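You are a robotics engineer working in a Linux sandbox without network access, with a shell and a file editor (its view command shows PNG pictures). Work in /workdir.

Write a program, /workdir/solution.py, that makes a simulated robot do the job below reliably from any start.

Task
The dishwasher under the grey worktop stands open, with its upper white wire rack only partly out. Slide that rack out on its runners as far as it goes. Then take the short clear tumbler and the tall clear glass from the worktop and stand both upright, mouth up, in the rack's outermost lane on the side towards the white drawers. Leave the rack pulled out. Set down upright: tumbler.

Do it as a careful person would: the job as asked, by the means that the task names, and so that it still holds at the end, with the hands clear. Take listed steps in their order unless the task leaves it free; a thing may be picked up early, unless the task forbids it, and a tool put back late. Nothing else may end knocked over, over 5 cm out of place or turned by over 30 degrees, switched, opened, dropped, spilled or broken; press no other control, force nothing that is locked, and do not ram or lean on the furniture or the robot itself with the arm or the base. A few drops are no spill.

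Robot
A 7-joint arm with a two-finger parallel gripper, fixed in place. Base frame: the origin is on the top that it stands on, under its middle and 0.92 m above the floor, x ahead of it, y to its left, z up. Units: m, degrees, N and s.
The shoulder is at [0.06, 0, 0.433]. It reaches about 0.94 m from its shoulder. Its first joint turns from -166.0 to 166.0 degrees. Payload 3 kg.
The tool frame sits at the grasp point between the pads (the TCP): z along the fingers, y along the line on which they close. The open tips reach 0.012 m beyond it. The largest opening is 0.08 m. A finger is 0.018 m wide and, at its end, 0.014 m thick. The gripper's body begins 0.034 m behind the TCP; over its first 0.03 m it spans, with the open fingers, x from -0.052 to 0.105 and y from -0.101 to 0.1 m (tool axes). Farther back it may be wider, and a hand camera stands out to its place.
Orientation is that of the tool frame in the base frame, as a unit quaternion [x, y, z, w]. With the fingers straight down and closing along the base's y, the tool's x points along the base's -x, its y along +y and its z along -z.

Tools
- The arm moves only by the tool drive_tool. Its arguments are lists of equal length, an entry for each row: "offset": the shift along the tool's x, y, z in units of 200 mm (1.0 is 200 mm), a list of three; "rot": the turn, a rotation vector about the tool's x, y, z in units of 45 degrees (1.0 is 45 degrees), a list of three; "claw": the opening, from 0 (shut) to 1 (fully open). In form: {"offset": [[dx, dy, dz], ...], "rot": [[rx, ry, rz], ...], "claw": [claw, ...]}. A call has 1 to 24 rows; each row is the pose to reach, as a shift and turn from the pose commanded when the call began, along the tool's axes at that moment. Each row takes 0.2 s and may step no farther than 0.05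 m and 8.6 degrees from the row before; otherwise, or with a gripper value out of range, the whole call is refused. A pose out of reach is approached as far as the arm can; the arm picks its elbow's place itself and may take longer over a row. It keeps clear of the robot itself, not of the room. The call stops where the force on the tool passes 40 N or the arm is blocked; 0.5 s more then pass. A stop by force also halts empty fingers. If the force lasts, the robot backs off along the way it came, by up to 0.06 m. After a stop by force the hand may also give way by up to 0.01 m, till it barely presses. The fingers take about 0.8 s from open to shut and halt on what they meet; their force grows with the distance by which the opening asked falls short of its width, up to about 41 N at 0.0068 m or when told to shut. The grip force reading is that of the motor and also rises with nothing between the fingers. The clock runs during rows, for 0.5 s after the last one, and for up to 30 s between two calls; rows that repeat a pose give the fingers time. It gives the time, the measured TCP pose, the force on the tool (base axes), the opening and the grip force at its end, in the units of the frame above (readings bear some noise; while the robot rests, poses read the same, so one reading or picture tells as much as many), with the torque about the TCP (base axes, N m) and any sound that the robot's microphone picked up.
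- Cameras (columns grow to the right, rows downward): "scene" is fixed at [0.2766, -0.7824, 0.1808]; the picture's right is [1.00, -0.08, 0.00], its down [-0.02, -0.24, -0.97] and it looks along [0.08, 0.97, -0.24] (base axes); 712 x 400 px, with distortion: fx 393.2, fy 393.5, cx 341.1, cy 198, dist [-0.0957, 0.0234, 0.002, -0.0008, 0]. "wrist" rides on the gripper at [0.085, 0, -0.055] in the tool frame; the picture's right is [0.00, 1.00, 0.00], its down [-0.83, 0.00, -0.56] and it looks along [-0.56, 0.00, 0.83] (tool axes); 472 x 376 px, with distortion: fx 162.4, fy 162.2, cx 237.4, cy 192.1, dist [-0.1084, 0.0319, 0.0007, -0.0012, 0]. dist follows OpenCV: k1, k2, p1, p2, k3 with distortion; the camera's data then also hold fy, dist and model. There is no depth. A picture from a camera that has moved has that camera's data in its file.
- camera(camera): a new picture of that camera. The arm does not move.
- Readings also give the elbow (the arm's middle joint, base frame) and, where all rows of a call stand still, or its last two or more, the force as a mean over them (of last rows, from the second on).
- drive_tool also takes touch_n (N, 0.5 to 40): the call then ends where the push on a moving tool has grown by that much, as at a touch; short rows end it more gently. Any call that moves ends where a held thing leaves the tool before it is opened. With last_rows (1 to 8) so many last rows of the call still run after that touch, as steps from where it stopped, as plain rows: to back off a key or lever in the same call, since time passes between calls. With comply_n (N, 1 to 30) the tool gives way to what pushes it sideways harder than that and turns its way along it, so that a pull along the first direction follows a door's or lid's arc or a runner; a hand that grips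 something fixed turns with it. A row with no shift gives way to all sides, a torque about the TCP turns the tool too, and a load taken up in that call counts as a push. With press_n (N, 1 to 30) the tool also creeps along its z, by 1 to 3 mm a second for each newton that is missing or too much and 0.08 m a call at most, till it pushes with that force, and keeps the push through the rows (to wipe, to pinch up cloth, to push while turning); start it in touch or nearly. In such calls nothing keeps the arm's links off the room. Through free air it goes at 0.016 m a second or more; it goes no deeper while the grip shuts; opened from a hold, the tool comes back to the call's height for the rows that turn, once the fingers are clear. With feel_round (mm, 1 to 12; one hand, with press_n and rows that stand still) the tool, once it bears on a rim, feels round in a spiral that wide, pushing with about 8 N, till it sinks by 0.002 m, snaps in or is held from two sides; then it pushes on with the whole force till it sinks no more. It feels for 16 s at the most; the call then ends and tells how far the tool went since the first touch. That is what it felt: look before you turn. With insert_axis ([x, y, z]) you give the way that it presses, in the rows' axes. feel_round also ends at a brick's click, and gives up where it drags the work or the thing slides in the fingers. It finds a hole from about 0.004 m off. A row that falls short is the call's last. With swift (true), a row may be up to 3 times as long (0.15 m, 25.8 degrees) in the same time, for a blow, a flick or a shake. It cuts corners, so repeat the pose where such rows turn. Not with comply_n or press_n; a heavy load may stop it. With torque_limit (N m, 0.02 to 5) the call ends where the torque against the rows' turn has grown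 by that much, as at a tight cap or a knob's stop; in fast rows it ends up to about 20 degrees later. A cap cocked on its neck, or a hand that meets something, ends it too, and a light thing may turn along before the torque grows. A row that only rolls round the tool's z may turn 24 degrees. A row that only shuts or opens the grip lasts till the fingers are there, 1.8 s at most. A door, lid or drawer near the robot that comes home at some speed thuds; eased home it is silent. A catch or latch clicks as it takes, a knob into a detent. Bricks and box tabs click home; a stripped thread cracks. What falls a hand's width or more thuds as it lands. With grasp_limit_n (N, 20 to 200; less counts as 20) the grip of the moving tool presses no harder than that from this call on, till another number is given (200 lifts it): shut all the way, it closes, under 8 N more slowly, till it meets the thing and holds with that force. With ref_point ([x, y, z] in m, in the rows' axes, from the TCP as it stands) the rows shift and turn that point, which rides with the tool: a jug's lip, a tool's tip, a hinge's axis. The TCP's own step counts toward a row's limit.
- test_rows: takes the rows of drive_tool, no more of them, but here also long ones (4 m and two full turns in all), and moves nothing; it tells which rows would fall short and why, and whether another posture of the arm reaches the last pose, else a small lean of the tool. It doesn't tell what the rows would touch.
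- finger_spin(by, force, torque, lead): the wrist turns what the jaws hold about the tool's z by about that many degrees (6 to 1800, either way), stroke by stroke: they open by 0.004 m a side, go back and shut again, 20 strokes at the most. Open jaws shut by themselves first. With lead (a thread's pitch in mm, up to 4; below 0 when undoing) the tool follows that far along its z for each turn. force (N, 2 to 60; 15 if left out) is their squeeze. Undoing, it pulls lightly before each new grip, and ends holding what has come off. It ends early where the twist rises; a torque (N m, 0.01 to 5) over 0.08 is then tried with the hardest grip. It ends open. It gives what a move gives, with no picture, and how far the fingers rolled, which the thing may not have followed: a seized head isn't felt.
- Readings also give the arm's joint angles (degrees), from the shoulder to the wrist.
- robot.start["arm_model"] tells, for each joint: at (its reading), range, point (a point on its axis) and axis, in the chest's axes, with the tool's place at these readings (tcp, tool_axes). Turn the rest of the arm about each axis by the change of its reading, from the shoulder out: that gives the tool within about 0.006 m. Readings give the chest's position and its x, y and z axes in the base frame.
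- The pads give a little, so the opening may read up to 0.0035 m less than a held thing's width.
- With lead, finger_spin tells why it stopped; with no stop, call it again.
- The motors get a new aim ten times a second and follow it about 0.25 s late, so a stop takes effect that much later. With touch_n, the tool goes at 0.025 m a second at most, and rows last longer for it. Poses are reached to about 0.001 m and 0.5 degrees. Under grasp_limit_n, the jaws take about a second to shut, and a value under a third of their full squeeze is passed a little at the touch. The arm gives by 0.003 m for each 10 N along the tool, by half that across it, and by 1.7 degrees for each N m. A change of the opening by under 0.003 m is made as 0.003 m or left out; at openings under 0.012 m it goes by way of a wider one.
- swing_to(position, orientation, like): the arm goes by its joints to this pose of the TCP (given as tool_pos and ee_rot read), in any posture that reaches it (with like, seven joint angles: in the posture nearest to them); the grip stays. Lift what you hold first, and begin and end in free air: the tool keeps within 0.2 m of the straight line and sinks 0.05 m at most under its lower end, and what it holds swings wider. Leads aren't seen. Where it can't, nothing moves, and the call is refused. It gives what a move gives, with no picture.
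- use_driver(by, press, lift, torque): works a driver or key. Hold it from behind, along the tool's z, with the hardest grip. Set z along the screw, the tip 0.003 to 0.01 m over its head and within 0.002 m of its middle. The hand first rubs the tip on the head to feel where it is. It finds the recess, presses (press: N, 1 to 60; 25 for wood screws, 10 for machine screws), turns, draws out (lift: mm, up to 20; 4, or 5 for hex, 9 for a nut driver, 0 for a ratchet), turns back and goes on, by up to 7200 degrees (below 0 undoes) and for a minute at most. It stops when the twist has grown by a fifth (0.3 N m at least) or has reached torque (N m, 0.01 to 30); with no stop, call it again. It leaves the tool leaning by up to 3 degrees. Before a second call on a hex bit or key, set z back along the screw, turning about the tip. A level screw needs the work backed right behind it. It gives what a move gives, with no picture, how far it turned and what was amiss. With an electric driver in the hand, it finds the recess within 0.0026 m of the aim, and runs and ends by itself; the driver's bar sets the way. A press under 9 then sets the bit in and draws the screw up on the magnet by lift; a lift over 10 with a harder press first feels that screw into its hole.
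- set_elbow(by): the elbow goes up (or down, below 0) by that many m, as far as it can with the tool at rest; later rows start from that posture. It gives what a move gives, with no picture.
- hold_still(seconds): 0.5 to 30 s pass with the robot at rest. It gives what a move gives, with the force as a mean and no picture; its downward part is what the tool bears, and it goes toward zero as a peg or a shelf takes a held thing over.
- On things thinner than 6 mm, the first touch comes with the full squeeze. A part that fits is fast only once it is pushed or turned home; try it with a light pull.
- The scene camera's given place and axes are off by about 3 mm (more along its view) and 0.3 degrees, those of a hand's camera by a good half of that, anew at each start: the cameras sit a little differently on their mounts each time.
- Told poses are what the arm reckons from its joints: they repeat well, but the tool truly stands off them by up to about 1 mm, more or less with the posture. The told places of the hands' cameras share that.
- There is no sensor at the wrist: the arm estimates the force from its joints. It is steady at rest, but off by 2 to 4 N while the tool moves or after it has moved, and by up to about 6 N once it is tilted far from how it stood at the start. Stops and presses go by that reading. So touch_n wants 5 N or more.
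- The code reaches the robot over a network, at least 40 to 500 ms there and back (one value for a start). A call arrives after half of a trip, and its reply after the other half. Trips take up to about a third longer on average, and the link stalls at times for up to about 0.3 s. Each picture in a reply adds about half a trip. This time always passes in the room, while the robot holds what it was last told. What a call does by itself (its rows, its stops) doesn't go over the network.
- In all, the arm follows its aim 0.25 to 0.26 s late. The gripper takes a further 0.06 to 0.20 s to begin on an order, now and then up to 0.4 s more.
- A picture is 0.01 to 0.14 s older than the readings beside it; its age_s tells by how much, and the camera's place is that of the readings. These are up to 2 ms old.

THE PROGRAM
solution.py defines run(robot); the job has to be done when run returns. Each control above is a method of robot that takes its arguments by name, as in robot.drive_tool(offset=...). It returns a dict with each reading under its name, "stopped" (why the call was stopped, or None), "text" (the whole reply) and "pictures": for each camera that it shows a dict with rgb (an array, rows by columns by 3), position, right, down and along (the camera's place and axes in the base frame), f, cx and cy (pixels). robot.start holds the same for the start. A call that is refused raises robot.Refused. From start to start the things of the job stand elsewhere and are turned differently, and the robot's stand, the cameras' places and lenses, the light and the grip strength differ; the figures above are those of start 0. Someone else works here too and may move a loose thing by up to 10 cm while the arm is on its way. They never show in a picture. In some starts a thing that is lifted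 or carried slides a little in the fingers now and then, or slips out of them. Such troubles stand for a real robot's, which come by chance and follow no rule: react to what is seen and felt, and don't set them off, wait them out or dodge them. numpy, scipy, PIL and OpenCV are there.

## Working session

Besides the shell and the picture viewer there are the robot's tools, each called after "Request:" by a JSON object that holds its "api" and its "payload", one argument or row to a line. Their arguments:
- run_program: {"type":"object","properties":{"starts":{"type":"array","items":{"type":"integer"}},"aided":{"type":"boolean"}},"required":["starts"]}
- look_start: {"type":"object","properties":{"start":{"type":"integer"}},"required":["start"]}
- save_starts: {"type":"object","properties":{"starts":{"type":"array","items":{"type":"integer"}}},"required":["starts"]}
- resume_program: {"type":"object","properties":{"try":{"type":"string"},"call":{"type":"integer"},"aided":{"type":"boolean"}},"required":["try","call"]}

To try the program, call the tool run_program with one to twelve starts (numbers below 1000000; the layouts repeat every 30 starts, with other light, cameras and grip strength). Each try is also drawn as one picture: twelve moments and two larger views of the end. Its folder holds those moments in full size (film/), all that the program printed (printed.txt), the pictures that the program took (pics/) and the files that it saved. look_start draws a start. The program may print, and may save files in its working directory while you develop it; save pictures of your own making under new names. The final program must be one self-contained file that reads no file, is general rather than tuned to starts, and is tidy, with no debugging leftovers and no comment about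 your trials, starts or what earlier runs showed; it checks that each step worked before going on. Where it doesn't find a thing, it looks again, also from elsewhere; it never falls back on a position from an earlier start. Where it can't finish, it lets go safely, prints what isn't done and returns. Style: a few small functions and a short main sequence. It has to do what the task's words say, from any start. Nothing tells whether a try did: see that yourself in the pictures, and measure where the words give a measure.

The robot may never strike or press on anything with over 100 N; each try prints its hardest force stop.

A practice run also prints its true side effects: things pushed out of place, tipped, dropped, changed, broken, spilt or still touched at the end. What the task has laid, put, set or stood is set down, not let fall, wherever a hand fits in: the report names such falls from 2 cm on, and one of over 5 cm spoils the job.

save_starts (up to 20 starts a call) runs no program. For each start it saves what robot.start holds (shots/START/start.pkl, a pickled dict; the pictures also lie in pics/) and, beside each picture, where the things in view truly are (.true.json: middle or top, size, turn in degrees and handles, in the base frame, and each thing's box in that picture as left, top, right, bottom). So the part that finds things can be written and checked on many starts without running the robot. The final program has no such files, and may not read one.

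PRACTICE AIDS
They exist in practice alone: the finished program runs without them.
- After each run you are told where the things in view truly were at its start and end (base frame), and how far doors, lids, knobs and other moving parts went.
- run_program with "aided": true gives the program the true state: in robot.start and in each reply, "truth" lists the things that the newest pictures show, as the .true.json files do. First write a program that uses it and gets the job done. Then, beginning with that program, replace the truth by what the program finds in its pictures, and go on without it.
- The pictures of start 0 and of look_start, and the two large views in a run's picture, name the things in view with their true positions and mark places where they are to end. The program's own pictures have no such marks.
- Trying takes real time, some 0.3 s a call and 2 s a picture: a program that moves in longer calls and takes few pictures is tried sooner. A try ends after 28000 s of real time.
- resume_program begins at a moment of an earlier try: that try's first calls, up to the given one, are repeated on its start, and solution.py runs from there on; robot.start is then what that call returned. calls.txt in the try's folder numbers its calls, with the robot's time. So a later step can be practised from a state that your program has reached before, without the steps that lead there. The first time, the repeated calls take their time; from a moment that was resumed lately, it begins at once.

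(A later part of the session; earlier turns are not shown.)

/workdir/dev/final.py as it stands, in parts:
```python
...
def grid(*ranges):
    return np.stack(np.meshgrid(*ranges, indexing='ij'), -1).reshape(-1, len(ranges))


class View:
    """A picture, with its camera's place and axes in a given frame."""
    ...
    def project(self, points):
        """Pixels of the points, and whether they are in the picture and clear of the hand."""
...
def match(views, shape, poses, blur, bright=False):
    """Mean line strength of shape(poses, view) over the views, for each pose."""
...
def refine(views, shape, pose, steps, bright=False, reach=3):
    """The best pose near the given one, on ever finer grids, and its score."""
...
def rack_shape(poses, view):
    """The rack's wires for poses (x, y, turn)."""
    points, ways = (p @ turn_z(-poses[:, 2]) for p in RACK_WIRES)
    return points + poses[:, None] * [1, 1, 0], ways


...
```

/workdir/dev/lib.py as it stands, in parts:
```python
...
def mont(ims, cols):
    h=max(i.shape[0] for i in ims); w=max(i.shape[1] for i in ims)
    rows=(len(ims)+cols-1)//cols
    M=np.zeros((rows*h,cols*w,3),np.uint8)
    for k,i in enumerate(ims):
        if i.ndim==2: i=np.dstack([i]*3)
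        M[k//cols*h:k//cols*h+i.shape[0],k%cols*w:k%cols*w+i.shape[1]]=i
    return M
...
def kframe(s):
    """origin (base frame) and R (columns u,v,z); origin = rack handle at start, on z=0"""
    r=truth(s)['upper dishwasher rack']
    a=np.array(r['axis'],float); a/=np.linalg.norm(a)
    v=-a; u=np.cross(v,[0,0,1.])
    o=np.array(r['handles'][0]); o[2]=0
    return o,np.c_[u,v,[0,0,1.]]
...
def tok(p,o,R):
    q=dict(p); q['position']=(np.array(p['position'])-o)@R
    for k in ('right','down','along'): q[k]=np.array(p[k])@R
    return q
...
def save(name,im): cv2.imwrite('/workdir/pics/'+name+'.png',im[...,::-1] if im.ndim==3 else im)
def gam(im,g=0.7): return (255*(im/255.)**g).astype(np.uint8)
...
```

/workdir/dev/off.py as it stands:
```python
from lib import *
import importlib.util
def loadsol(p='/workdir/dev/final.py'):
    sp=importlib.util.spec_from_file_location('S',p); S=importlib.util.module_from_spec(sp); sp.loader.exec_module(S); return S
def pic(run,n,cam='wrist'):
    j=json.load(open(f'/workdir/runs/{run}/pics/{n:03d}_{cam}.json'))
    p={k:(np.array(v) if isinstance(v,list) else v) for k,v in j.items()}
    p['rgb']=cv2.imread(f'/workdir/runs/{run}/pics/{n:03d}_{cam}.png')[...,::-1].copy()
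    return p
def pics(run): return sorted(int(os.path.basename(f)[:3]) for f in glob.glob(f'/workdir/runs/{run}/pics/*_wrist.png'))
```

View /workdir/runs/023_start151/film.png

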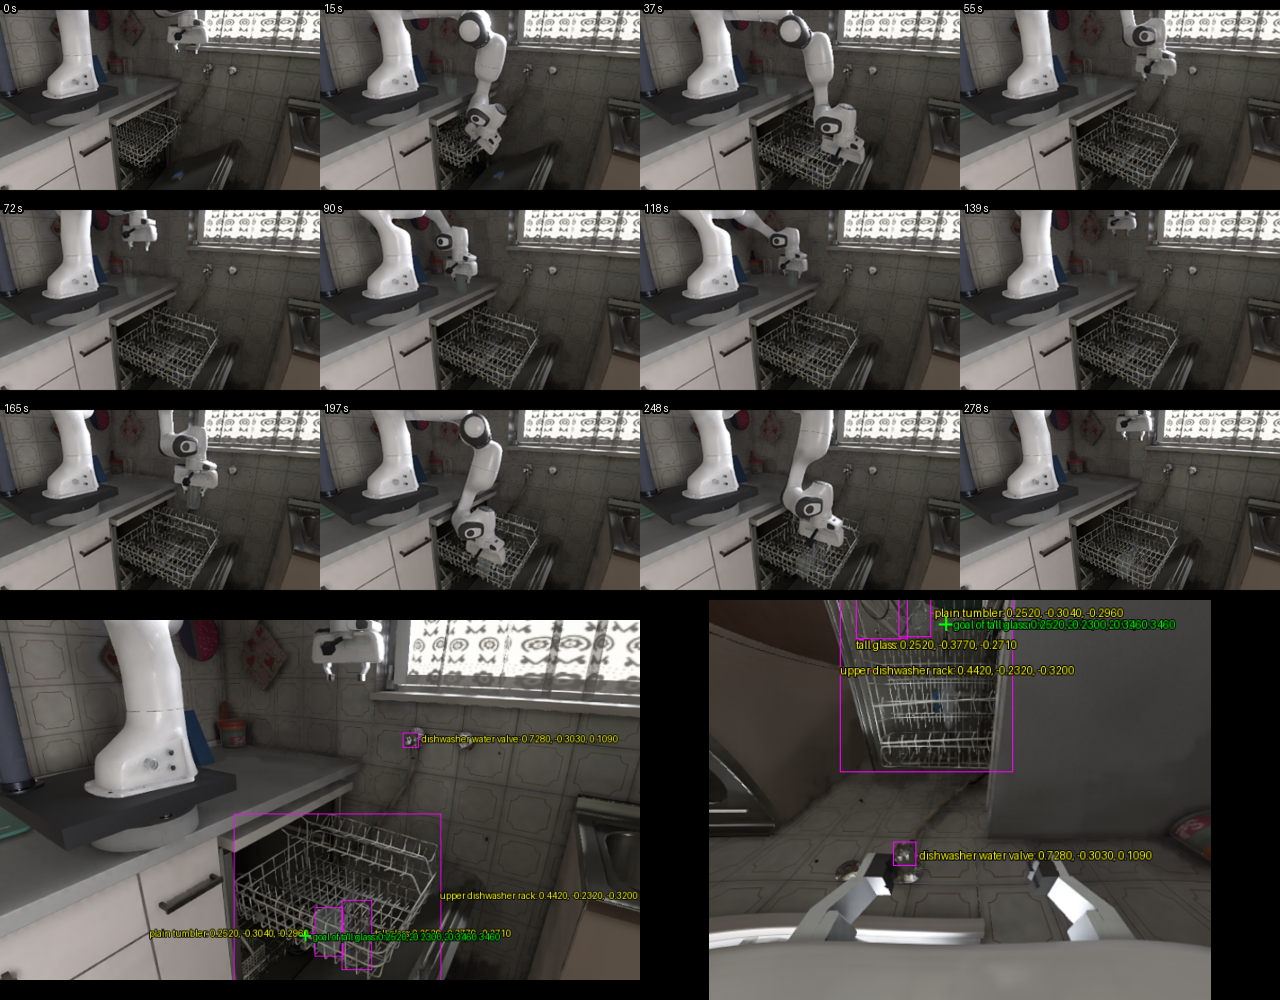

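View /workdir/runs/023_start127/film.png

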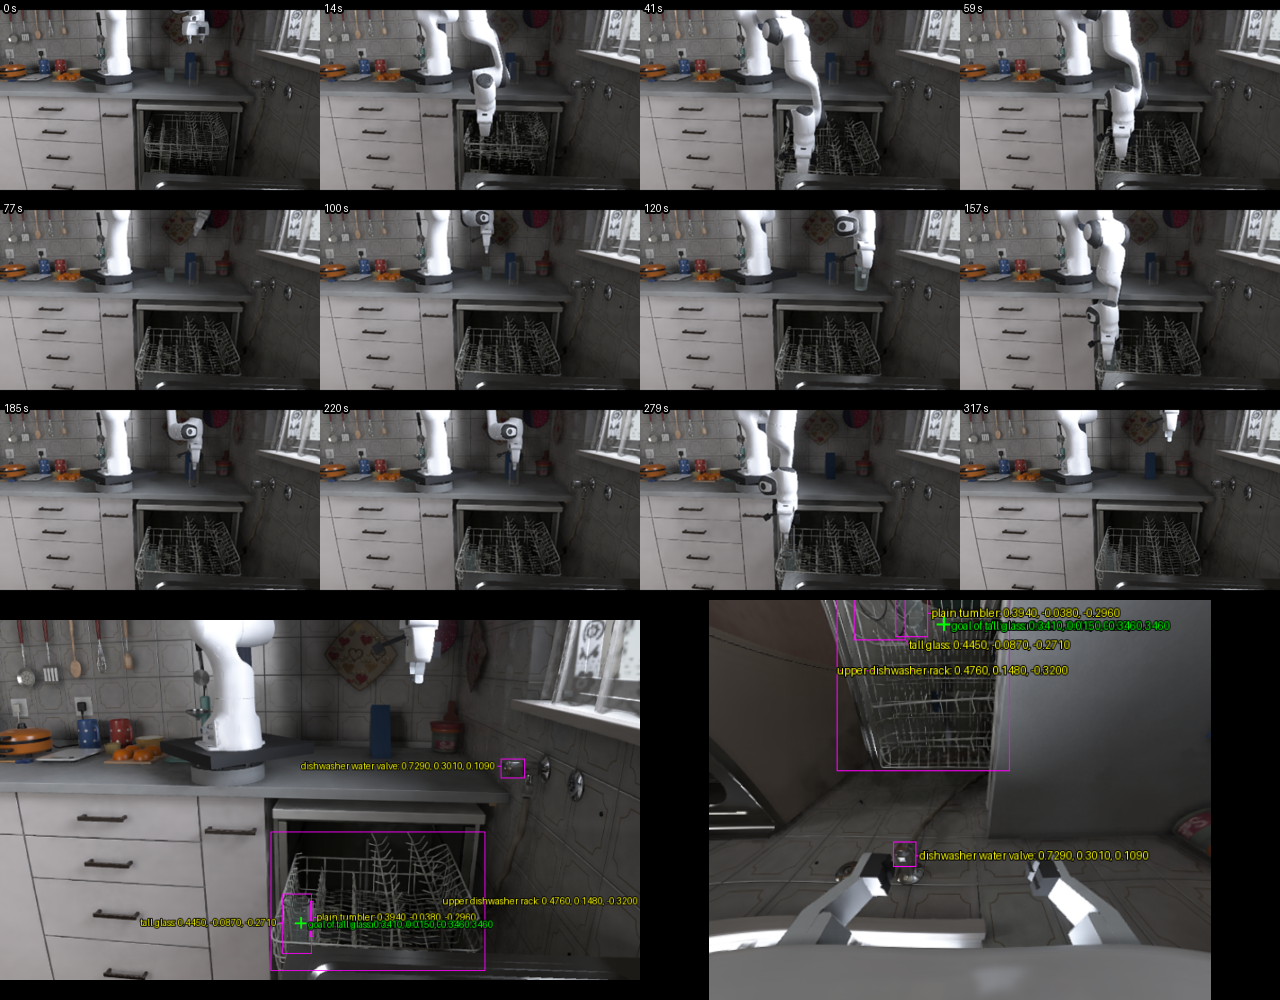

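Request:
{"api": "run_program", "payload": {
  "starts": [113,114,115,116,117,118,119,130,132,134,136,137],
  "aided": false
}}

```text
start 113: the program ran to its end; ended at 321 s after 203 calls; force stops 0; side effects: none; picture: runs/024_start113/film.png
truly, at the start (base frame, m): upper dishwasher rack middle [0.222, 0.261, -0.32], slid to 0.18 (shut 0.0, open 0.44); plain tumbler middle [0.327, 0.298, 0.05], turned 84.0 degrees; upper rack glass lane top [0.086, 0.129, -0.346], turned 45.0 degrees; tall glass middle [0.324, 0.536, 0.075], turned 161.0 degrees; pink pot holder pad middle [0.234, 0.735, 0.375], its own corners [[0.145, 0.839, 0.376], [0.237, 0.731, 0.239], [0.334, 0.648, 0.373], [0.234, 0.737, 0.516]], 10% lying open; pink pot holder middle [0.235, 0.737, 0.523], turned -46.0 degrees; dishwasher water valve middle [0.659, 0.23, 0.109], turned to 180.0 degrees (shut 0.0, open 180.0); blue slotted block middle [-0.024, 0.532, 0.093], turned 48.0 degrees
truly, at the end (base frame, m): upper dishwasher rack middle [0.405, 0.078, -0.32], slid to 0.44 (shut 0.0, open 0.44); plain tumbler middle [0.322, -0.104, -0.296], turned 94.0 degrees; upper rack glass lane top [0.27, -0.055, -0.346], turned 45.0 degrees; tall glass middle [0.374, -0.157, -0.271], turned 162.0 degrees; upper spray arm middle [0.405, 0.08, -0.378], turned to -0.0 degrees (shut 0.0, open 360.0); dishwasher water valve middle [0.659, 0.23, 0.109], turned to 180.0 degrees (shut 0.0, open 180.0)
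truly, parts that move: upper dishwasher rack slides from 0 (shut) to 440 (open) mm: 180 at the start, 180 to 440 on the way, 440 at the end; dishwasher water valve turns from 0 (shut) to 180 (open) degrees: 180 at the start, 180 to 180 on the way, 180 at the end; upper spray arm turns from 0 (shut) to 360 (open) degrees: 0 at the start, 0 to 0 on the way, -0 at the end; detergent flap turns from 0 (shut) to 100 (open) degrees: -0 at the start, -0 to -0 on the way, -0 at the end; dishwasher door turns from 0 (shut) to 88 (open) degrees: 49 at the start, 49 to 49 on the way, 49 at the end; bottle pull-out drawer slides from 0 (shut) to 420 (open) mm: 0 at the start, 0 to 0 on the way, 0 at the end
Trying again: the tumbler is no longer where it was seen.
Stopped: the rack did not stay at its end stop.
Done.

start 114: the program ran to its end; ended at 201 s after 136 calls; force stops 0; side effects: none; picture: runs/024_start114/film.png
truly, at the start (base frame, m): upper dishwasher rack middle [0.342, 0.028, -0.32], slid to 0.18 (shut 0.0, open 0.44); plain tumbler middle [0.368, 0.16, 0.05], turned 83.0 degrees; upper rack glass lane top [0.152, 0.03, -0.346], turned 0.0 degrees; tall glass middle [0.505, 0.119, 0.075], turned -89.0 degrees; pink pot holder pad middle [0.685, 0.355, 0.375], its own corners [[0.696, 0.491, 0.376], [0.684, 0.349, 0.239], [0.695, 0.222, 0.373], [0.687, 0.356, 0.516]], 10% lying open; dishwasher water valve middle [0.628, -0.303, 0.109], turned to 180.0 degrees (shut 0.0, open 180.0)
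truly, at the end (base frame, m): upper dishwasher rack middle [0.342, -0.232, -0.32], slid to 0.44 (shut 0.0, open 0.44); plain tumbler middle [0.154, -0.302, -0.296], turned 84.0 degrees; upper rack glass lane top [0.152, -0.23, -0.346], turned 0.0 degrees; tall glass middle [0.154, -0.375, -0.271], turned -89.0 degrees; dishwasher water valve middle [0.628, -0.303, 0.109], turned to 180.0 degrees (shut 0.0, open 180.0)
truly, parts that move: upper dishwasher rack slides from 0 (shut) to 440 (open) mm: 180 at the start, 180 to 440 on the way, 440 at the end; dishwasher water valve turns from 0 (shut) to 180 (open) degrees: 180 at the start, 180 to 180 on the way, 180 at the end; upper spray arm turns from 0 (shut) to 360 (open) degrees: 0 at the start, 0 to 0 on the way, -0 at the end; detergent flap turns from 0 (shut) to 100 (open) degrees: -0 at the start, -0 to -0 on the way, -0 at the end; dishwasher door turns from 0 (shut) to 88 (open) degrees: 49 at the start, 49 to 49 on the way, 49 at the end; bottle pull-out drawer slides from 0 (shut) to 420 (open) mm: 0 at the start, 0 to 0 on the way, 0 at the end
Done.

start 115: the program ran to its end; ended at 238 s after 130 calls; force stops 0; side effects: none; picture: runs/024_start115/film.png
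truly, at the start (base frame, m): upper dishwasher rack middle [0.222, 0.261, -0.32], slid to 0.18 (shut 0.0, open 0.44); plain tumbler middle [0.359, 0.286, 0.05], turned -116.0 degrees; upper rack glass lane top [0.086, 0.129, -0.346], turned 45.0 degrees; tall glass middle [0.349, 0.46, 0.075], turned -6.0 degrees; dishwasher water valve middle [0.659, 0.23, 0.109], turned to 180.0 degrees (shut 0.0, open 180.0)
truly, at the end (base frame, m): upper dishwasher rack middle [0.405, 0.077, -0.32], slid to 0.44 (shut 0.0, open 0.44); plain tumbler middle [0.323, -0.104, -0.296], turned -119.0 degrees; upper rack glass lane top [0.27, -0.055, -0.346], turned 45.0 degrees; tall glass middle [0.376, -0.154, -0.271], turned -6.0 degrees; dishwasher water valve middle [0.659, 0.23, 0.109], turned to 180.0 degrees (shut 0.0, open 180.0)
truly, parts that move: upper dishwasher rack slides from 0 (shut) to 440 (open) mm: 180 at the start, 179.7 to 440 on the way, 440 at the end; dishwasher water valve turns from 0 (shut) to 180 (open) degrees: 180 at the start, 180 to 180 on the way, 180 at the end; upper spray arm turns from 0 (shut) to 360 (open) degrees: 0 at the start, 0 to 0 on the way, -0 at the end; detergent flap turns from 0 (shut) to 100 (open) degrees: -0 at the start, -0 to -0 on the way, -0 at the end; dishwasher door turns from 0 (shut) to 88 (open) degrees: 49 at the start, 49 to 49 on the way, 49 at the end; bottle pull-out drawer slides from 0 (shut) to 420 (open) mm: 0 at the start, 0 to 0 on the way, 0 at the end
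Done.

start 116: the program ran to its end; ended at 204 s after 123 calls; force stops 0; side effects: none; picture: runs/024_start116/film.png
truly, at the start (base frame, m): upper dishwasher rack middle [-0.028, 0.442, -0.32], slid to 0.18 (shut 0.0, open 0.44); plain tumbler middle [-0.131, 0.432, 0.05], turned 52.0 degrees; upper rack glass lane top [-0.03, 0.252, -0.346], turned 90.0 degrees; tall glass middle [-0.134, 0.609, 0.075], turned -113.0 degrees; dishwasher water valve middle [0.303, 0.729, 0.109], turned to 180.0 degrees (shut 0.0, open 180.0)
truly, at the end (base frame, m): upper dishwasher rack middle [0.232, 0.442, -0.32], slid to 0.44 (shut 0.0, open 0.44); plain tumbler middle [0.306, 0.255, -0.296], turned 53.0 degrees; upper rack glass lane top [0.23, 0.252, -0.346], turned 90.0 degrees; tall glass middle [0.377, 0.256, -0.271], turned -113.0 degrees; dishwasher water valve middle [0.303, 0.729, 0.109], turned to 180.0 degrees (shut 0.0, open 180.0)
truly, parts that move: upper dishwasher rack slides from 0 (shut) to 440 (open) mm: 180 at the start, 180 to 440 on the way, 440 at the end; dishwasher water valve turns from 0 (shut) to 180 (open) degrees: 180 at the start, 180 to 180 on the way, 180 at the end; upper spray arm turns from 0 (shut) to 360 (open) degrees: 0 at the start, 0 to 0 on the way, -0 at the end; detergent flap turns from 0 (shut) to 100 (open) degrees: -0 at the start, -0 to -0 on the way, -0 at the end; dishwasher door turns from 0 (shut) to 88 (open) degrees: 49 at the start, 49 to 49 on the way, 49 at the end; bottle pull-out drawer slides from 0 (shut) to 420 (open) mm: 0 at the start, 0 to 0 on the way, 0 at the end
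Done.

start 117: the program ran to its end; ended at 190 s after 124 calls; force stops 0; side effects: none; picture: runs/024_start117/film.png
truly, at the start (base frame, m): upper dishwasher rack middle [0.292, 0.332, -0.32], slid to 0.18 (shut 0.0, open 0.44); plain tumbler middle [0.306, 0.551, 0.05], turned 129.0 degrees; upper rack glass lane top [0.157, 0.199, -0.346], turned 45.0 degrees; tall glass middle [-0.009, 0.37, 0.075], turned 18.0 degrees; dishwasher water valve middle [0.729, 0.301, 0.109], turned to 180.0 degrees (shut 0.0, open 180.0)
truly, at the end (base frame, m): upper dishwasher rack middle [0.476, 0.148, -0.32], slid to 0.44 (shut 0.0, open 0.44); plain tumbler middle [0.394, -0.034, -0.296], turned 129.0 degrees; upper rack glass lane top [0.341, 0.015, -0.346], turned 45.0 degrees; tall glass middle [0.444, -0.085, -0.271], turned 17.0 degrees; dishwasher water valve middle [0.729, 0.301, 0.109], turned to 180.0 degrees (shut 0.0, open 180.0)
truly, parts that move: upper dishwasher rack slides from 0 (shut) to 440 (open) mm: 180 at the start, 180 to 440 on the way, 440 at the end; dishwasher water valve turns from 0 (shut) to 180 (open) degrees: 180 at the start, 180 to 180 on the way, 180 at the end; upper spray arm turns from 0 (shut) to 360 (open) degrees: 0 at the start, 0 to 0 on the way, 0 at the end; detergent flap turns from 0 (shut) to 100 (open) degrees: -0 at the start, -0 to -0 on the way, -0 at the end; dishwasher door turns from 0 (shut) to 88 (open) degrees: 49 at the start, 49 to 49 on the way, 49 at the end; bottle pull-out drawer slides from 0 (shut) to 420 (open) mm: 0 at the start, 0 to 0 on the way, 0 at the end
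Done.

start 118: the program ran to its end; ended at 232 s after 150 calls; force stops 1, the hardest at 40 N; side effects: none; picture: runs/024_start118/film.png
truly, at the start (base frame, m): upper dishwasher rack middle [0.442, 0.028, -0.32], slid to 0.18 (shut 0.0, open 0.44); plain tumbler middle [0.705, 0.096, 0.05], turned 40.0 degrees; upper rack glass lane top [0.252, 0.03, -0.346], turned 0.0 degrees; tall glass middle [0.47, 0.31, 0.075], turned -116.0 degrees; dishwasher water valve middle [0.728, -0.303, 0.109], turned to 180.0 degrees (shut 0.0, open 180.0)
truly, at the end (base frame, m): upper dishwasher rack middle [0.442, -0.232, -0.32], slid to 0.44 (shut 0.0, open 0.44); plain tumbler middle [0.254, -0.301, -0.296], turned 40.0 degrees; upper rack glass lane top [0.252, -0.23, -0.346], turned 0.0 degrees; tall glass middle [0.256, -0.374, -0.271], turned -115.0 degrees; dishwasher water valve middle [0.728, -0.303, 0.109], turned to 180.0 degrees (shut 0.0, open 180.0)
truly, parts that move: upper dishwasher rack slides from 0 (shut) to 440 (open) mm: 180 at the start, 180 to 440 on the way, 440 at the end; dishwasher water valve turns from 0 (shut) to 180 (open) degrees: 180 at the start, 180 to 180 on the way, 180 at the end; upper spray arm turns from 0 (shut) to 360 (open) degrees: 0 at the start, 0 to 0 on the way, -0 at the end; detergent flap turns from 0 (shut) to 100 (open) degrees: -0 at the start, -0 to -0 on the way, -0 at the end; dishwasher door turns from 0 (shut) to 88 (open) degrees: 49 at the start, 49 to 49 on the way, 49 at the end; bottle pull-out drawer slides from 0 (shut) to 420 (open) mm: 0 at the start, 0 to 0 on the way, 0 at the end
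Done.

start 119: the program ran to its end; ended at 214 s after 133 calls; force stops 0; side effects: none; picture: runs/024_start119/film.png
truly, at the start (base frame, m): upper dishwasher rack middle [0.392, 0.028, -0.32], slid to 0.18 (shut 0.0, open 0.44); plain tumbler middle [0.652, 0.008, 0.05], turned -49.0 degrees; upper rack glass lane top [0.202, 0.03, -0.346], turned 0.0 degrees; tall glass middle [0.719, 0.292, 0.075], turned -74.0 degrees; dishwasher water valve middle [0.678, -0.303, 0.109], turned to 180.0 degrees (shut 0.0, open 180.0)
truly, at the end (base frame, m): upper dishwasher rack middle [0.392, -0.232, -0.32], slid to 0.44 (shut 0.0, open 0.44); plain tumbler middle [0.205, -0.302, -0.296], turned -49.0 degrees; upper rack glass lane top [0.202, -0.23, -0.346], turned 0.0 degrees; tall glass middle [0.203, -0.375, -0.271], turned -74.0 degrees; dishwasher water valve middle [0.678, -0.303, 0.109], turned to 180.0 degrees (shut 0.0, open 180.0)
truly, parts that move: upper dishwasher rack slides from 0 (shut) to 440 (open) mm: 180 at the start, 180 to 440 on the way, 440 at the end; dishwasher water valve turns from 0 (shut) to 180 (open) degrees: 180 at the start, 180 to 180 on the way, 180 at the end; upper spray arm turns from 0 (shut) to 360 (open) degrees: 0 at the start, 0 to 0 on the way, -0 at the end; detergent flap turns from 0 (shut) to 100 (open) degrees: -0 at the start, -0 to -0 on the way, -0 at the end; dishwasher door turns from 0 (shut) to 88 (open) degrees: 49 at the start, 49 to 49 on the way, 49 at the end; bottle pull-out drawer slides from 0 (shut) to 420 (open) mm: 0 at the start, 0 to 0 on the way, 0 at the end
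Done.

start 130: the program ran to its end; ended at 224 s after 126 calls; force stops 0; side effects: none; picture: runs/024_start130/film.png
truly, at the start (base frame, m): upper dishwasher rack middle [0.292, 0.332, -0.32], slid to 0.18 (shut 0.0, open 0.44); plain tumbler middle [0.215, 0.445, 0.05], turned -130.0 degrees; upper rack glass lane top [0.157, 0.199, -0.346], turned 45.0 degrees; tall glass middle [0.397, 0.667, 0.075], turned 23.0 degrees; pink pot holder pad middle [0.305, 0.806, 0.375], its own corners [[0.216, 0.91, 0.376], [0.307, 0.801, 0.239], [0.405, 0.719, 0.373], [0.305, 0.808, 0.516]], 10% lying open; pink pot holder middle [0.306, 0.808, 0.523], turned -46.0 degrees; blue slotted block middle [0.081, 0.714, 0.093], turned 48.0 degrees; beige pot holder middle [-0.135, 0.695, 0.387], turned 45.0 degrees; salt pot lid middle [0.169, 0.869, 0.1], turned 45.0 degrees
truly, at the end (base frame, m): upper dishwasher rack middle [0.476, 0.148, -0.32], slid to 0.44 (shut 0.0, open 0.44); plain tumbler middle [0.392, -0.033, -0.296], turned -130.0 degrees; upper rack glass lane top [0.341, 0.015, -0.346], turned 45.0 degrees; tall glass middle [0.444, -0.084, -0.271], turned 22.0 degrees; dishwasher water valve middle [0.729, 0.301, 0.109], turned to 180.0 degrees (shut 0.0, open 180.0)
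truly, parts that move: upper dishwasher rack slides from 0 (shut) to 440 (open) mm: 180 at the start, 180 to 440 on the way, 440 at the end; dishwasher water valve turns from 0 (shut) to 180 (open) degrees: 180 at the start, 180 to 180 on the way, 180 at the end; upper spray arm turns from 0 (shut) to 360 (open) degrees: 0 at the start, 0 to 0 on the way, 0 at the end; detergent flap turns from 0 (shut) to 100 (open) degrees: -0 at the start, -0 to -0 on the way, -0 at the end; dishwasher door turns from 0 (shut) to 88 (open) degrees: 49 at the start, 49 to 49 on the way, 49 at the end; bottle pull-out drawer slides from 0 (shut) to 420 (open) mm: 0 at the start, 0 to 0 on the way, 0 at the end
Done.

start 132: the program ran to its end; ended at 202 s after 132 calls; force stops 0; side effects: none; picture: runs/024_start132/film.png
truly, at the start (base frame, m): upper dishwasher rack middle [0.442, 0.028, -0.32], slid to 0.18 (shut 0.0, open 0.44); plain tumbler middle [0.556, 0.272, 0.05], turned -3.0 degrees; upper rack glass lane top [0.252, 0.03, -0.346], turned 0.0 degrees; tall glass middle [0.68, 0.263, 0.075], turned -76.0 degrees; dishwasher water valve middle [0.728, -0.303, 0.109], turned to 180.0 degrees (shut 0.0, open 180.0); blue slotted block middle [0.449, 0.393, 0.093], turned 3.0 degrees
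truly, at the end (base frame, m): upper dishwasher rack middle [0.442, -0.232, -0.32], slid to 0.44 (shut 0.0, open 0.44); plain tumbler middle [0.254, -0.302, -0.296], turned 30.0 degrees; upper rack glass lane top [0.252, -0.23, -0.346], turned 0.0 degrees; tall glass middle [0.257, -0.374, -0.271], turned -76.0 degrees; dishwasher water valve middle [0.728, -0.303, 0.109], turned to 180.0 degrees (shut 0.0, open 180.0)
truly, parts that move: upper dishwasher rack slides from 0 (shut) to 440 (open) mm: 180 at the start, 179.8 to 440 on the way, 440 at the end; dishwasher water valve turns from 0 (shut) to 180 (open) degrees: 180 at the start, 180 to 180 on the way, 180 at the end; upper spray arm turns from 0 (shut) to 360 (open) degrees: 0 at the start, 0 to 0 on the way, 0 at the end; detergent flap turns from 0 (shut) to 100 (open) degrees: -0 at the start, -0 to -0 on the way, -0 at the end; dishwasher door turns from 0 (shut) to 88 (open) degrees: 49 at the start, 49 to 49 on the way, 49 at the end; bottle pull-out drawer slides from 0 (shut) to 420 (open) mm: 0 at the start, 0 to 0 on the way, 0 at the end
Done.

start 134: the program ran to its end; ended at 345 s after 188 calls; force stops 0; side effects: none; picture: runs/024_start134/film.png
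truly, at the start (base frame, m): upper dishwasher rack middle [0.342, 0.028, -0.32], slid to 0.18 (shut 0.0, open 0.44); plain tumbler middle [0.393, 0.007, 0.05], turned 19.0 degrees; upper rack glass lane top [0.152, 0.03, -0.346], turned 0.0 degrees; tall glass middle [0.293, 0.273, 0.075], turned 71.0 degrees
truly, at the end (base frame, m): upper dishwasher rack middle [0.342, -0.232, -0.32], slid to 0.44 (shut 0.0, open 0.44); plain tumbler middle [0.155, -0.306, -0.296], turned 36.0 degrees; upper rack glass lane top [0.152, -0.23, -0.346], turned 0.0 degrees; tall glass middle [0.156, -0.377, -0.271], turned 75.0 degrees; dishwasher water valve middle [0.628, -0.303, 0.109], turned to 180.0 degrees (shut 0.0, open 180.0)
truly, parts that move: upper dishwasher rack slides from 0 (shut) to 440 (open) mm: 180 at the start, 179.9 to 440 on the way, 440 at the end; dishwasher water valve turns from 0 (shut) to 180 (open) degrees: 180 at the start, 180 to 180 on the way, 180 at the end; upper spray arm turns from 0 (shut) to 360 (open) degrees: 0 at the start, 0 to 0 on the way, -0 at the end; detergent flap turns from 0 (shut) to 100 (open) degrees: -0 at the start, -0 to -0 on the way, -0 at the end; dishwasher door turns from 0 (shut) to 88 (open) degrees: 49 at the start, 49 to 49 on the way, 49 at the end; bottle pull-out drawer slides from 0 (shut) to 420 (open) mm: 0 at the start, 0 to 0 on the way, 0 at the end
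Trying again: the tumbler slipped out of the fingers.
Trying again: the tumbler slipped out of the fingers.
Done.

start 136: the program ran to its end; ended at 202 s after 128 calls; force stops 0; side effects: none; picture: runs/024_start136/film.png
truly, at the start (base frame, m): upper dishwasher rack middle [-0.028, 0.442, -0.32], slid to 0.18 (shut 0.0, open 0.44); plain tumbler middle [-0.107, 0.401, 0.05], turned -178.0 degrees; upper rack glass lane top [-0.03, 0.252, -0.346], turned 90.0 degrees; tall glass middle [-0.014, 0.408, 0.075], turned 75.0 degrees; dishwasher water valve middle [0.303, 0.729, 0.109], turned to 180.0 degrees (shut 0.0, open 180.0)
truly, at the end (base frame, m): upper dishwasher rack middle [0.232, 0.442, -0.32], slid to 0.44 (shut 0.0, open 0.44); plain tumbler middle [0.304, 0.254, -0.296], turned 137.0 degrees; upper rack glass lane top [0.23, 0.252, -0.346], turned 90.0 degrees; tall glass middle [0.374, 0.256, -0.271], turned 75.0 degrees; dishwasher water valve middle [0.303, 0.729, 0.109], turned to 180.0 degrees (shut 0.0, open 180.0)
truly, parts that move: upper dishwasher rack slides from 0 (shut) to 440 (open) mm: 180 at the start, 179.8 to 440 on the way, 440 at the end; dishwasher water valve turns from 0 (shut) to 180 (open) degrees: 180 at the start, 180 to 180 on the way, 180 at the end; upper spray arm turns from 0 (shut) to 360 (open) degrees: 0 at the start, 0 to 0 on the way, 0 at the end; detergent flap turns from 0 (shut) to 100 (open) degrees: -0 at the start, -0 to -0 on the way, -0 at the end; dishwasher door turns from 0 (shut) to 88 (open) degrees: 49 at the start, 49 to 49 on the way, 49 at the end; bottle pull-out drawer slides from 0 (shut) to 420 (open) mm: 0 at the start, 0 to 0 on the way,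 0 at the end
Done.

start 137: the program ran to its end; ended at 230 s after 126 calls; force stops 0; side effects: none; picture: runs/024_start137/film.png
truly, at the start (base frame, m): upper dishwasher rack middle [0.292, 0.332, -0.32], slid to 0.18 (shut 0.0, open 0.44); plain tumbler middle [0.246, 0.303, 0.05], turned 80.0 degrees; upper rack glass lane top [0.157, 0.199, -0.346], turned 45.0 degrees; tall glass middle [0.333, 0.436, 0.075], turned 173.0 degrees
truly, at the end (base frame, m): upper dishwasher rack middle [0.476, 0.148, -0.32], slid to 0.44 (shut 0.0, open 0.44); plain tumbler middle [0.394, -0.035, -0.296], turned 81.0 degrees; upper rack glass lane top [0.341, 0.015, -0.346], turned 45.0 degrees; tall glass middle [0.445, -0.082, -0.271], turned 173.0 degrees; dishwasher water valve middle [0.729, 0.301, 0.109], turned to 180.0 degrees (shut 0.0, open 180.0)
truly, parts that move: upper dishwasher rack slides from 0 (shut) to 440 (open) mm: 180 at the start, 179.9 to 440 on the way, 440 at the end; dishwasher water valve turns from 0 (shut) to 180 (open) degrees: 180 at the start, 180 to 180 on the way, 180 at the end; upper spray arm turns from 0 (shut) to 360 (open) degrees: 0 at the start, 0 to 0 on the way, 0 at the end; detergent flap turns from 0 (shut) to 100 (open) degrees: -0 at the start, -0 to -0 on the way, -0 at the end; dishwasher door turns from 0 (shut) to 88 (open) degrees: 49 at the start, 49 to 49 on the way, 49 at the end; bottle pull-out drawer slides from 0 (shut) to 420 (open) mm: 0 at the start, 0 to 0 on the way, 0 at the end
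Done.
```

```bash
cd /workdir/dev; cat >> off.py <<'EOF'
def tcp(p,o,R):
    k=tok(p,o,R); X=-(0.83*k['down']+0.56*k['along']); Z=-0.56*k['down']+0.83*k['along']
    return k['position']-0.085*X+0.055*Z, Z, k['right']
EOF
python3 - <<'EOF'
from off import *
S=loadsol()
run='024_start113'; o,R=kframe(113)
ims=[]
for n in pics(run):
    p=pic(run,n); t,Z,Y=tcp(p,o,R)
    if t[2]<0.01 and n>5:
        V=[S.View(p,True,o,R)]
        poses=S.grid(np.arange(-0.008,0.009,0.002),np.arange(-0.4,0.05,0.002),[0])
        sc=S.match(V,S.rack_shape,poses,1.5,True)
        best=poses[sc.argmax()]
        pose,s=S.refine(V,S.rack_shape,best,(0.001,0.001,0.2),True)
        m=abs(poses[:,1]+0.26)<0.01
        p2,s2=S.refine(V,S.rack_shape,poses[m][sc[m].argmax()],(0.001,0.001,0.2),True)
        print(n,t.round(3),pose,round(s,2),round(sc.max(),2),'| at out',p2,round(s2,2),round(sc[m].max(),2))
        if abs(t[0]+0.08)<0.01:
            im=gam(p['rgb']).copy(); P,_=S.rack_shape(pose[None],None); px,seen=V[0].project(P[0])
            for q in px: cv2.circle(im,tuple(int(x) for x in q),1,(255,0,0),-1)
            cv2.putText(im,str(n),(5,370),0,0.6,(255,0,0),2); ims.append(im)
save('f113',mont(ims[1:7],3))
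print()
run='024_start118'; o,R=kframe(118)
for n in pics(run):
    p=pic(run,n); t,Z,Y=tcp(p,o,R)
    if n>30: print(n,t.round(3),Z.round(1),Y.round(1))
EOF
cd ..; awk '{printf "%s:%s(%s) ", $1, substr($4,1,3), $2}' runs/024_start118/calls.txt
```

```text
9 [-0.077 -0.162 -0.06 ] [ 0.0033 -0.0027 -0.15  ] 0.49 0.59 | at out [-0.008  -0.2671 -0.35  ] 0.04 0.04
41 [-0.077 -0.163 -0.06 ] [ 0.0043 -0.2579 -0.18  ] 0.42 0.47 | at out [ 0.0043 -0.2579 -0.18  ] 0.42 0.47
43 [-0.114 -0.119 -0.04 ] [ 0.0027 -0.2568 -0.27  ] 0.36 0.41 | at out [ 0.0027 -0.2568 -0.27  ] 0.36 0.41
46 [-0.095 -0.178 -0.061] [ 0.004  -0.2581 -0.15  ] 0.38 0.44 | at out [ 0.004  -0.2581 -0.15  ] 0.38 0.44
159 [-0.113 -0.117 -0.041] [ 0.0026 -0.2565 -0.22  ] 0.38 0.44 | at out [ 0.0026 -0.2565 -0.22  ] 0.38 0.44
161 [-0.095 -0.178 -0.061] [ 0.004  -0.2576 -0.14  ] 0.38 0.44 | at out [ 0.004  -0.2576 -0.14  ] 0.38 0.44
163 [-0.074 -0.157 -0.061] [ 0.0036 -0.2568  0.02  ] 0.44 0.47 | at out [ 0.0036 -0.2568  0.02  ] 0.44 0.47
202 [-0.115 -0.117 -0.04 ] [-0.0024 -0.256  -0.41  ] 0.34 0.39 | at out [-0.0024 -0.256  -0.41  ] 0.34 0.39
204 [-0.093 -0.178 -0.06 ] [ 0.0034 -0.0348 -0.46  ] 0.33 0.42 | at out [-0.0004 -0.2577 -0.21  ] 0.35 0.39
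206 [-0.074 -0.157 -0.061] [ 0.0024 -0.0071 -0.58  ] 0.41 0.46 | at out [ 0.0034 -0.2568  0.06  ] 0.4 0.45
215 [-0.074 -0.159 -0.06 ] [ 0.0031 -0.2574 -0.08  ] 0.41 0.46 | at out [ 0.0031 -0.2574 -0.08  ] 0.41 0.46
230 [-0.074 -0.158 -0.06 ] [ 0.0026 -0.0072 -0.64  ] 0.41 0.47 | at out [ 0.0017 -0.257  -0.18  ] 0.38 0.44
239 [-0.073 -0.158 -0.06 ] [ 0.0019 -0.2572 -0.08  ] 0.38 0.43 | at out [ 0.0019 -0.2572 -0.08  ] 0.38 0.43

39 [-0.077 -0.164 -0.059] [ 0.  0. -1.] [0. 1. 0.]
42 [-0.118 -0.118 -0.041] [ 0. -0. -1.] [ 0.  1. -0.]
44 [-0.097 -0.178 -0.06 ] [ 0.  0. -1.] [0. 1. 0.]
51 [0.055 0.222 0.319] [-0.3  0.  -0.9] [ 0.  1. -0.]
54 [0.055 0.481 0.319] [-0.3 -0.  -0.9] [ 0.  1. -0.]
56 [0.206 0.52  0.319] [-0.  0. -1.] [0. 1. 0.]
58 [0.205 0.222 0.321] [ 0. -0. -1.] [ 0.  1. -0.]
61 [0.261 0.297 0.25 ] [ 0. -0. -1.] [ 0.  1. -0.]
65 [0.262 0.296 0.14 ] [ 0. -0. -1.] [ 0.  1. -0.]
71 [0.261 0.298 0.114] [ 0. -0. -1.] [ 0.  1. -0.]
74 [0.186 0.138 0.114] [ 0. -0. -1.] [ 0.  1. -0.]
76 [ 0.164 -0.059  0.113] [ 0. -0. -1.] [ 0.  1. -0.]
105 [-0.115 -0.119 -0.041] [-0.  0. -1.] [0. 1. 0.]
107 [-0.097 -0.179 -0.06 ] [ 0. -0. -1.] [ 0.  1. -0.]
109 [-0.076 -0.158 -0.06 ] [ 0. -0. -1.] [ 0.  1. -0.]
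115 [0.025 0.507 0.252] [ 0.  0. -1.] [0. 1. 0.]
119 [0.028 0.511 0.189] [ 0.  0. -1.] [0. 1. 0.]
125 [0.025 0.511 0.164] [ 0.  0. -1.] [0. 1. 0.]
128 [0.026 0.352 0.165] [ 0. -0. -1.] [ 0.  1. -0.]
130 [ 0.025 -0.059  0.165] [ 0. -0. -1.] [ 0.  1. -0.]
149 [-0.116 -0.118 -0.041] [ 0. -0. -1.] [ 0.  1. -0.]
151 [-0.096 -0.179 -0.06 ] [ 0.  0. -1.] [0. 1. 0.]
153 [-0.076 -0.158 -0.059] [ 0. -0. -1.] [-0.  1. -0.]
162 [-0.076 -0.158 -0.059] [ 0. -0. -1.] [ 0.  1. -0.]
176 [-0.076 -0.158 -0.061] [ 0. -0. -1.] [ 0.  1. -0.]
1:cam(0.1) 2:dri(2.5) 3:cam(2.5) 4:dri(4.5) 5:dri(6.1) 6:dri(6.8) 7:cam(6.9) 8:dri(8.6) 9:dri(10.0) 10:dri(11.9) 11:dri(15.2) 12:dri(17.4) 13:dri(19.2) 14:dri(21.3) 15:dri(23.4) 16:dri(25.4) 17:dri(27.2) 18:dri(28.4) 19:dri(29.6) 20:dri(30.7) 21:dri(31.9) 22:dri(33.1) 23:dri(34.3) 24:dri(35.4) 25:dri(36.6) 26:dri(37.8) 27:dri(38.9) 28:dri(42.0) 29:dri(43.7) 30:dri(44.5) 31:dri(46.6) 32:cam(46.7) 33:dri(48.5) 34:cam(48.6) 35:dri(49.6) 36:cam(49.6) 37:dri(51.4) 38:dri(54.1) 39:dri(54.9) 40:dri(56.5) 41:dri(59.0) 42:cam(59.0) 43:dri(61.0) 44:cam(61.1) 45:dri(62.5) 46:cam(62.6) 47:dri(65.5) 48:cam(65.6) 49:dri(70.1) 50:cam(70.2) 51:tes(70.5) 52:dri(71.4) 53:dri(72.4) 54:cam(72.4) 55:dri(73.4) 56:dri(76.2) 57:dri(78.3) 58:dri(79.7) 59:cam(79.7) 60:dri(82.7) 61:cam(82.8) 62:dri(85.0) 63:cam(85.1) 64:dri(87.5) 65:dri(89.7) 66:dri(91.0) 67:dri(96.4) 68:dri(101.8) 69:dri(106.9) 70:dri(108.1) 71:dri(109.2) 72:dri(111.8) 73:dri(113.0) 74:dri(115.2) 75:dri(116.3) 76:dri(117.5) 77:dri(118.7) 78:dri(119.7) 79:dri(120.9) 80:dri(122.1) 81:dri(123.2) 82:dri(126.0) 83:dri(128.1) 84:dri(129.7) 85:cam(129.8) 86:dri(130.8) 87:cam(130.8) 88:dri(131.7) 89:cam(131.8) 90:dri(133.7) 91:dri(135.9) 92:dri(136.7) 93:dri(140.1) 94:cam(140.2) 95:tes(140.4) 96:dri(142.1) 97:dri(142.9) 98:cam(143.0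) 99:dri(143.9) 100:dri(146.7) 101:dri(148.7) 102:dri(149.9) 103:cam(150.0) 104:dri(152.0) 105:cam(152.1) 106:dri(156.1) 107:cam(156.2) 108:dri(158.1) 109:dri(159.9) 110:dri(160.7) 111:dri(166.0) 112:dri(171.4) 113:dri(176.8) 114:dri(180.4) 115:dri(181.5) 116:dri(182.8) 117:dri(184.0) 118:dri(186.8) 119:dri(188.9) 120:dri(189.9) 121:dri(192.0) 122:cam(192.1) 123:dri(193.1) 124:cam(193.2) 125:dri(194.0) 126:cam(194.1) 127:dri(195.8) 128:dri(197.2) 129:dri(199.2) 130:dri(202.7) 131:dri(204.9) 132:dri(206.5) 133:dri(208.1) 134:cam(208.2) 135:dri(209.8) 136:dri(211.2) 137:dri(213.2) 138:dri(215.6) 139:dri(216.8) 140:dri(218.0) 141:dri(219.2) 142:dri(220.3) 143:dri(222.9) 144:dri(224.6) 145:dri(225.4) 146:dri(226.8) 147:cam(226.8) 148:dri(228.6) 149:dri(230.7) 150:dri(231.5) 
```

View /workdir/pics/f113.png

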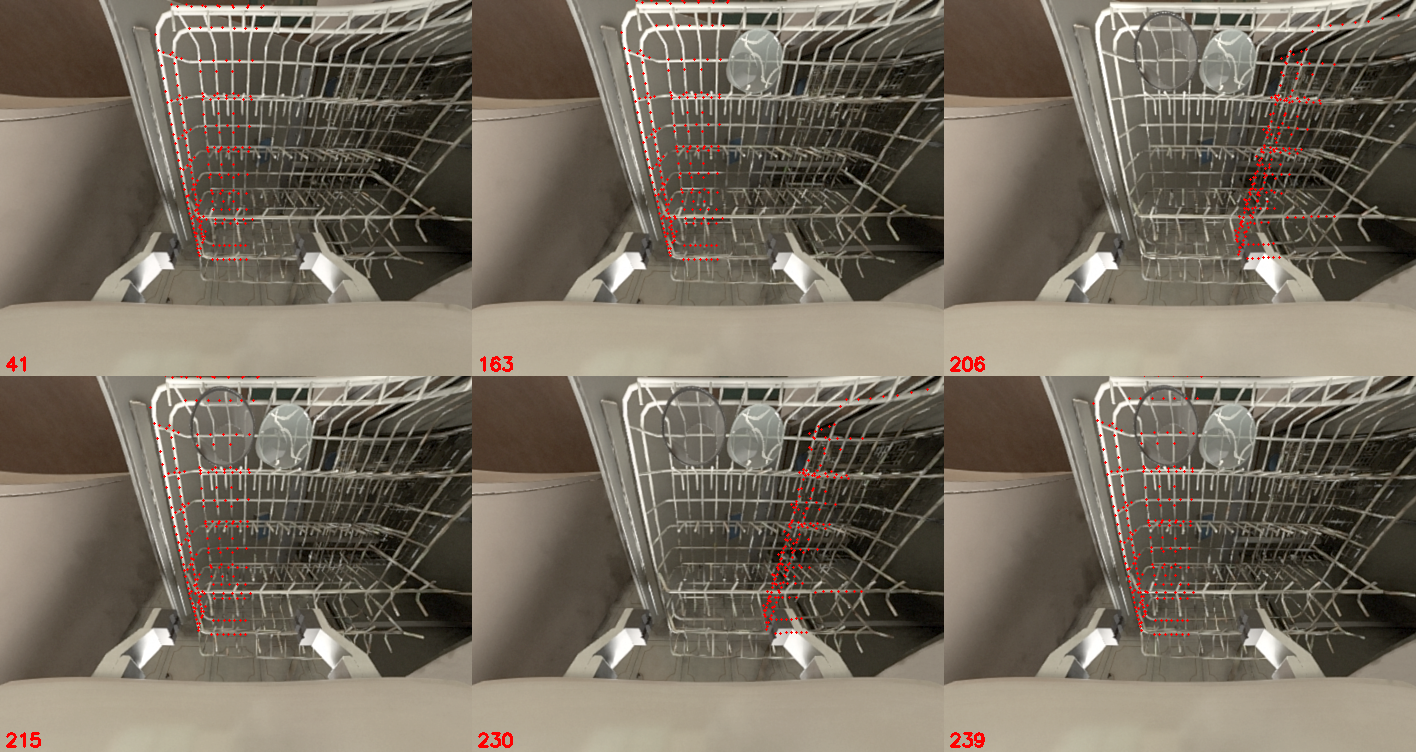

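```bash
cd /workdir/dev; cat > rk.py <<'EOF'
from off import *
S=loadsol()
rows=[]
for d in sorted(glob.glob('/workdir/runs/02[234]_*')):
    run=os.path.basename(d); s=int(run.split('start')[1]); o,R=kframe(s)
    first=True
    for n in pics(run):
        p=pic(run,n); t,Z,Y=tcp(p,o,R)
        if np.linalg.norm(t-[-0.08,-0.16,-0.06])>0.012: continue
        tv=0 if first else -0.26; first=False
        V=[S.View(p,True,o,R)]
        poses=S.grid(np.arange(-0.008,0.009,0.002),np.arange(-0.4,0.05,0.002),[0])
        sc=S.match(V,S.rack_shape,poses,1.5,True)
        m=abs(poses[:,1]-tv)<0.012
        r=[sc[m].max(),sc[~m].max()]
        for sh in (0.116,0.145):
            g=sc-S.match(V,S.rack_shape,poses-[0,sh,0],1.5,True)
            r+=[g[m].max(),g[~m].max(),poses[~m][g[~m].argmax(),1]-tv]
        rows.append([tv]+r)
        if r[0]-r[1]<0.06: print(run,n,np.round(r,2))
X=np.array(rows)
for tv in (0,-0.26):
    Y=X[X[:,0]==tv]; print(tv,len(Y),'margins plain',np.percentile(Y[:,1]-Y[:,2],[0,10,50]).round(2),'g116',np.percentile(Y[:,3]-Y[:,4],[0,10,50]).round(2),'g145',np.percentile(Y[:,6]-Y[:,7],[0,10,50]).round(2), np.unique(Y[:,5].round(2)), np.unique(Y[:,8].round(2)))
EOF
python3 rk.py
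```

```text
023_start122 152 [0.65 0.59 0.68 0.56 0.25 0.7  0.48 0.13]
024_start113 41 [0.47 0.44 0.51 0.39 0.11 0.51 0.37 0.25]
024_start113 206 [0.45 0.46 0.44 0.42 0.25 0.48 0.33 0.25]
024_start113 215 [0.46 0.43 0.47 0.4  0.11 0.48 0.38 0.13]
024_start113 230 [0.44 0.47 0.45 0.43 0.25 0.48 0.35 0.25]
024_start113 239 [0.43 0.4  0.44 0.4  0.11 0.47 0.34 0.25]
024_start115 43 [0.58 0.52 0.61 0.48 0.11 0.62 0.39 0.13]
024_start118 109 [0.56 0.55 0.57 0.57 0.25 0.57 0.41 0.25]
024_start118 153 [0.57 0.56 0.56 0.54 0.25 0.57 0.42 0.25]
024_start118 162 [0.58 0.53 0.56 0.58 0.25 0.57 0.41 0.13]
0 36 margins plain [0.28 0.3  0.33] g116 [0.3  0.32 0.34] g145 [0.27 0.29 0.32] [-0.02  0.02  0.03  0.04] [0.02 0.03 0.04]
-0.26 112 margins plain [-0.03  0.07  0.15] g116 [-0.02  0.08  0.19] g145 [0.1  0.19 0.27] [-0.02  0.11  0.25  0.26] [-0.02  0.03  0.04  0.06  0.08  0.11  0.13  0.15  0.25]
```

```bash
cd /workdir/dev; cat > rk2.py <<'EOF'
from off import *
S=loadsol()
rows=[]
for d in sorted(glob.glob('/workdir/runs/02[234]_*')):
    run=os.path.basename(d); s=int(run.split('start')[1]); o,R=kframe(s)
    first=True
    for n in pics(run):
        p=pic(run,n); t,Z,Y=tcp(p,o,R)
        if np.linalg.norm(t-[-0.08,-0.16,-0.06])>0.012: continue
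        tv=0 if first else -0.26; first=False
        V=[S.View(p,True,o,R)]
        poses=S.grid(np.arange(-0.008,0.009,0.002),np.arange(-0.4,0.05,0.002),[0])
        sc=S.match(V,S.rack_shape,poses,1.5,True)
        dv=poses[:,1]-tv; tr=sc[abs(dv)<0.012].max()
        edge=poses[sc>0.7*sc.max(),1].min()
        best=poses[np.where(poses[:,1]<edge+0.05,sc,-1).argmax()]
        rows.append([tv,tr/sc.max(),sc[dv<-0.045].max()/sc.max(),sc[(dv<-0.012)&(dv>-0.045)].max()/tr,sc[(dv>0.012)&(dv<0.05)].max()/tr,best[1]-tv])
X=np.array(rows)
for tv in (0,-0.26):
    Y=X[X[:,0]==tv]; print(tv,len(Y)); print(np.percentile(Y[:,1:],[0,50,100],axis=0).round(3))
EOF
python3 rk2.py
```

```text
0 36
[[ 1.     0.252  0.37   0.485 -0.006]
 [ 1.     0.296  0.453  0.55   0.   ]
 [ 1.     0.369  0.514  0.616  0.002]]
-0.26 112
[[ 0.943  0.264  0.445  0.451 -0.002]
 [ 1.     0.478  0.575  0.55   0.002]
 [ 1.     0.585  0.649  0.618  0.004]]
```

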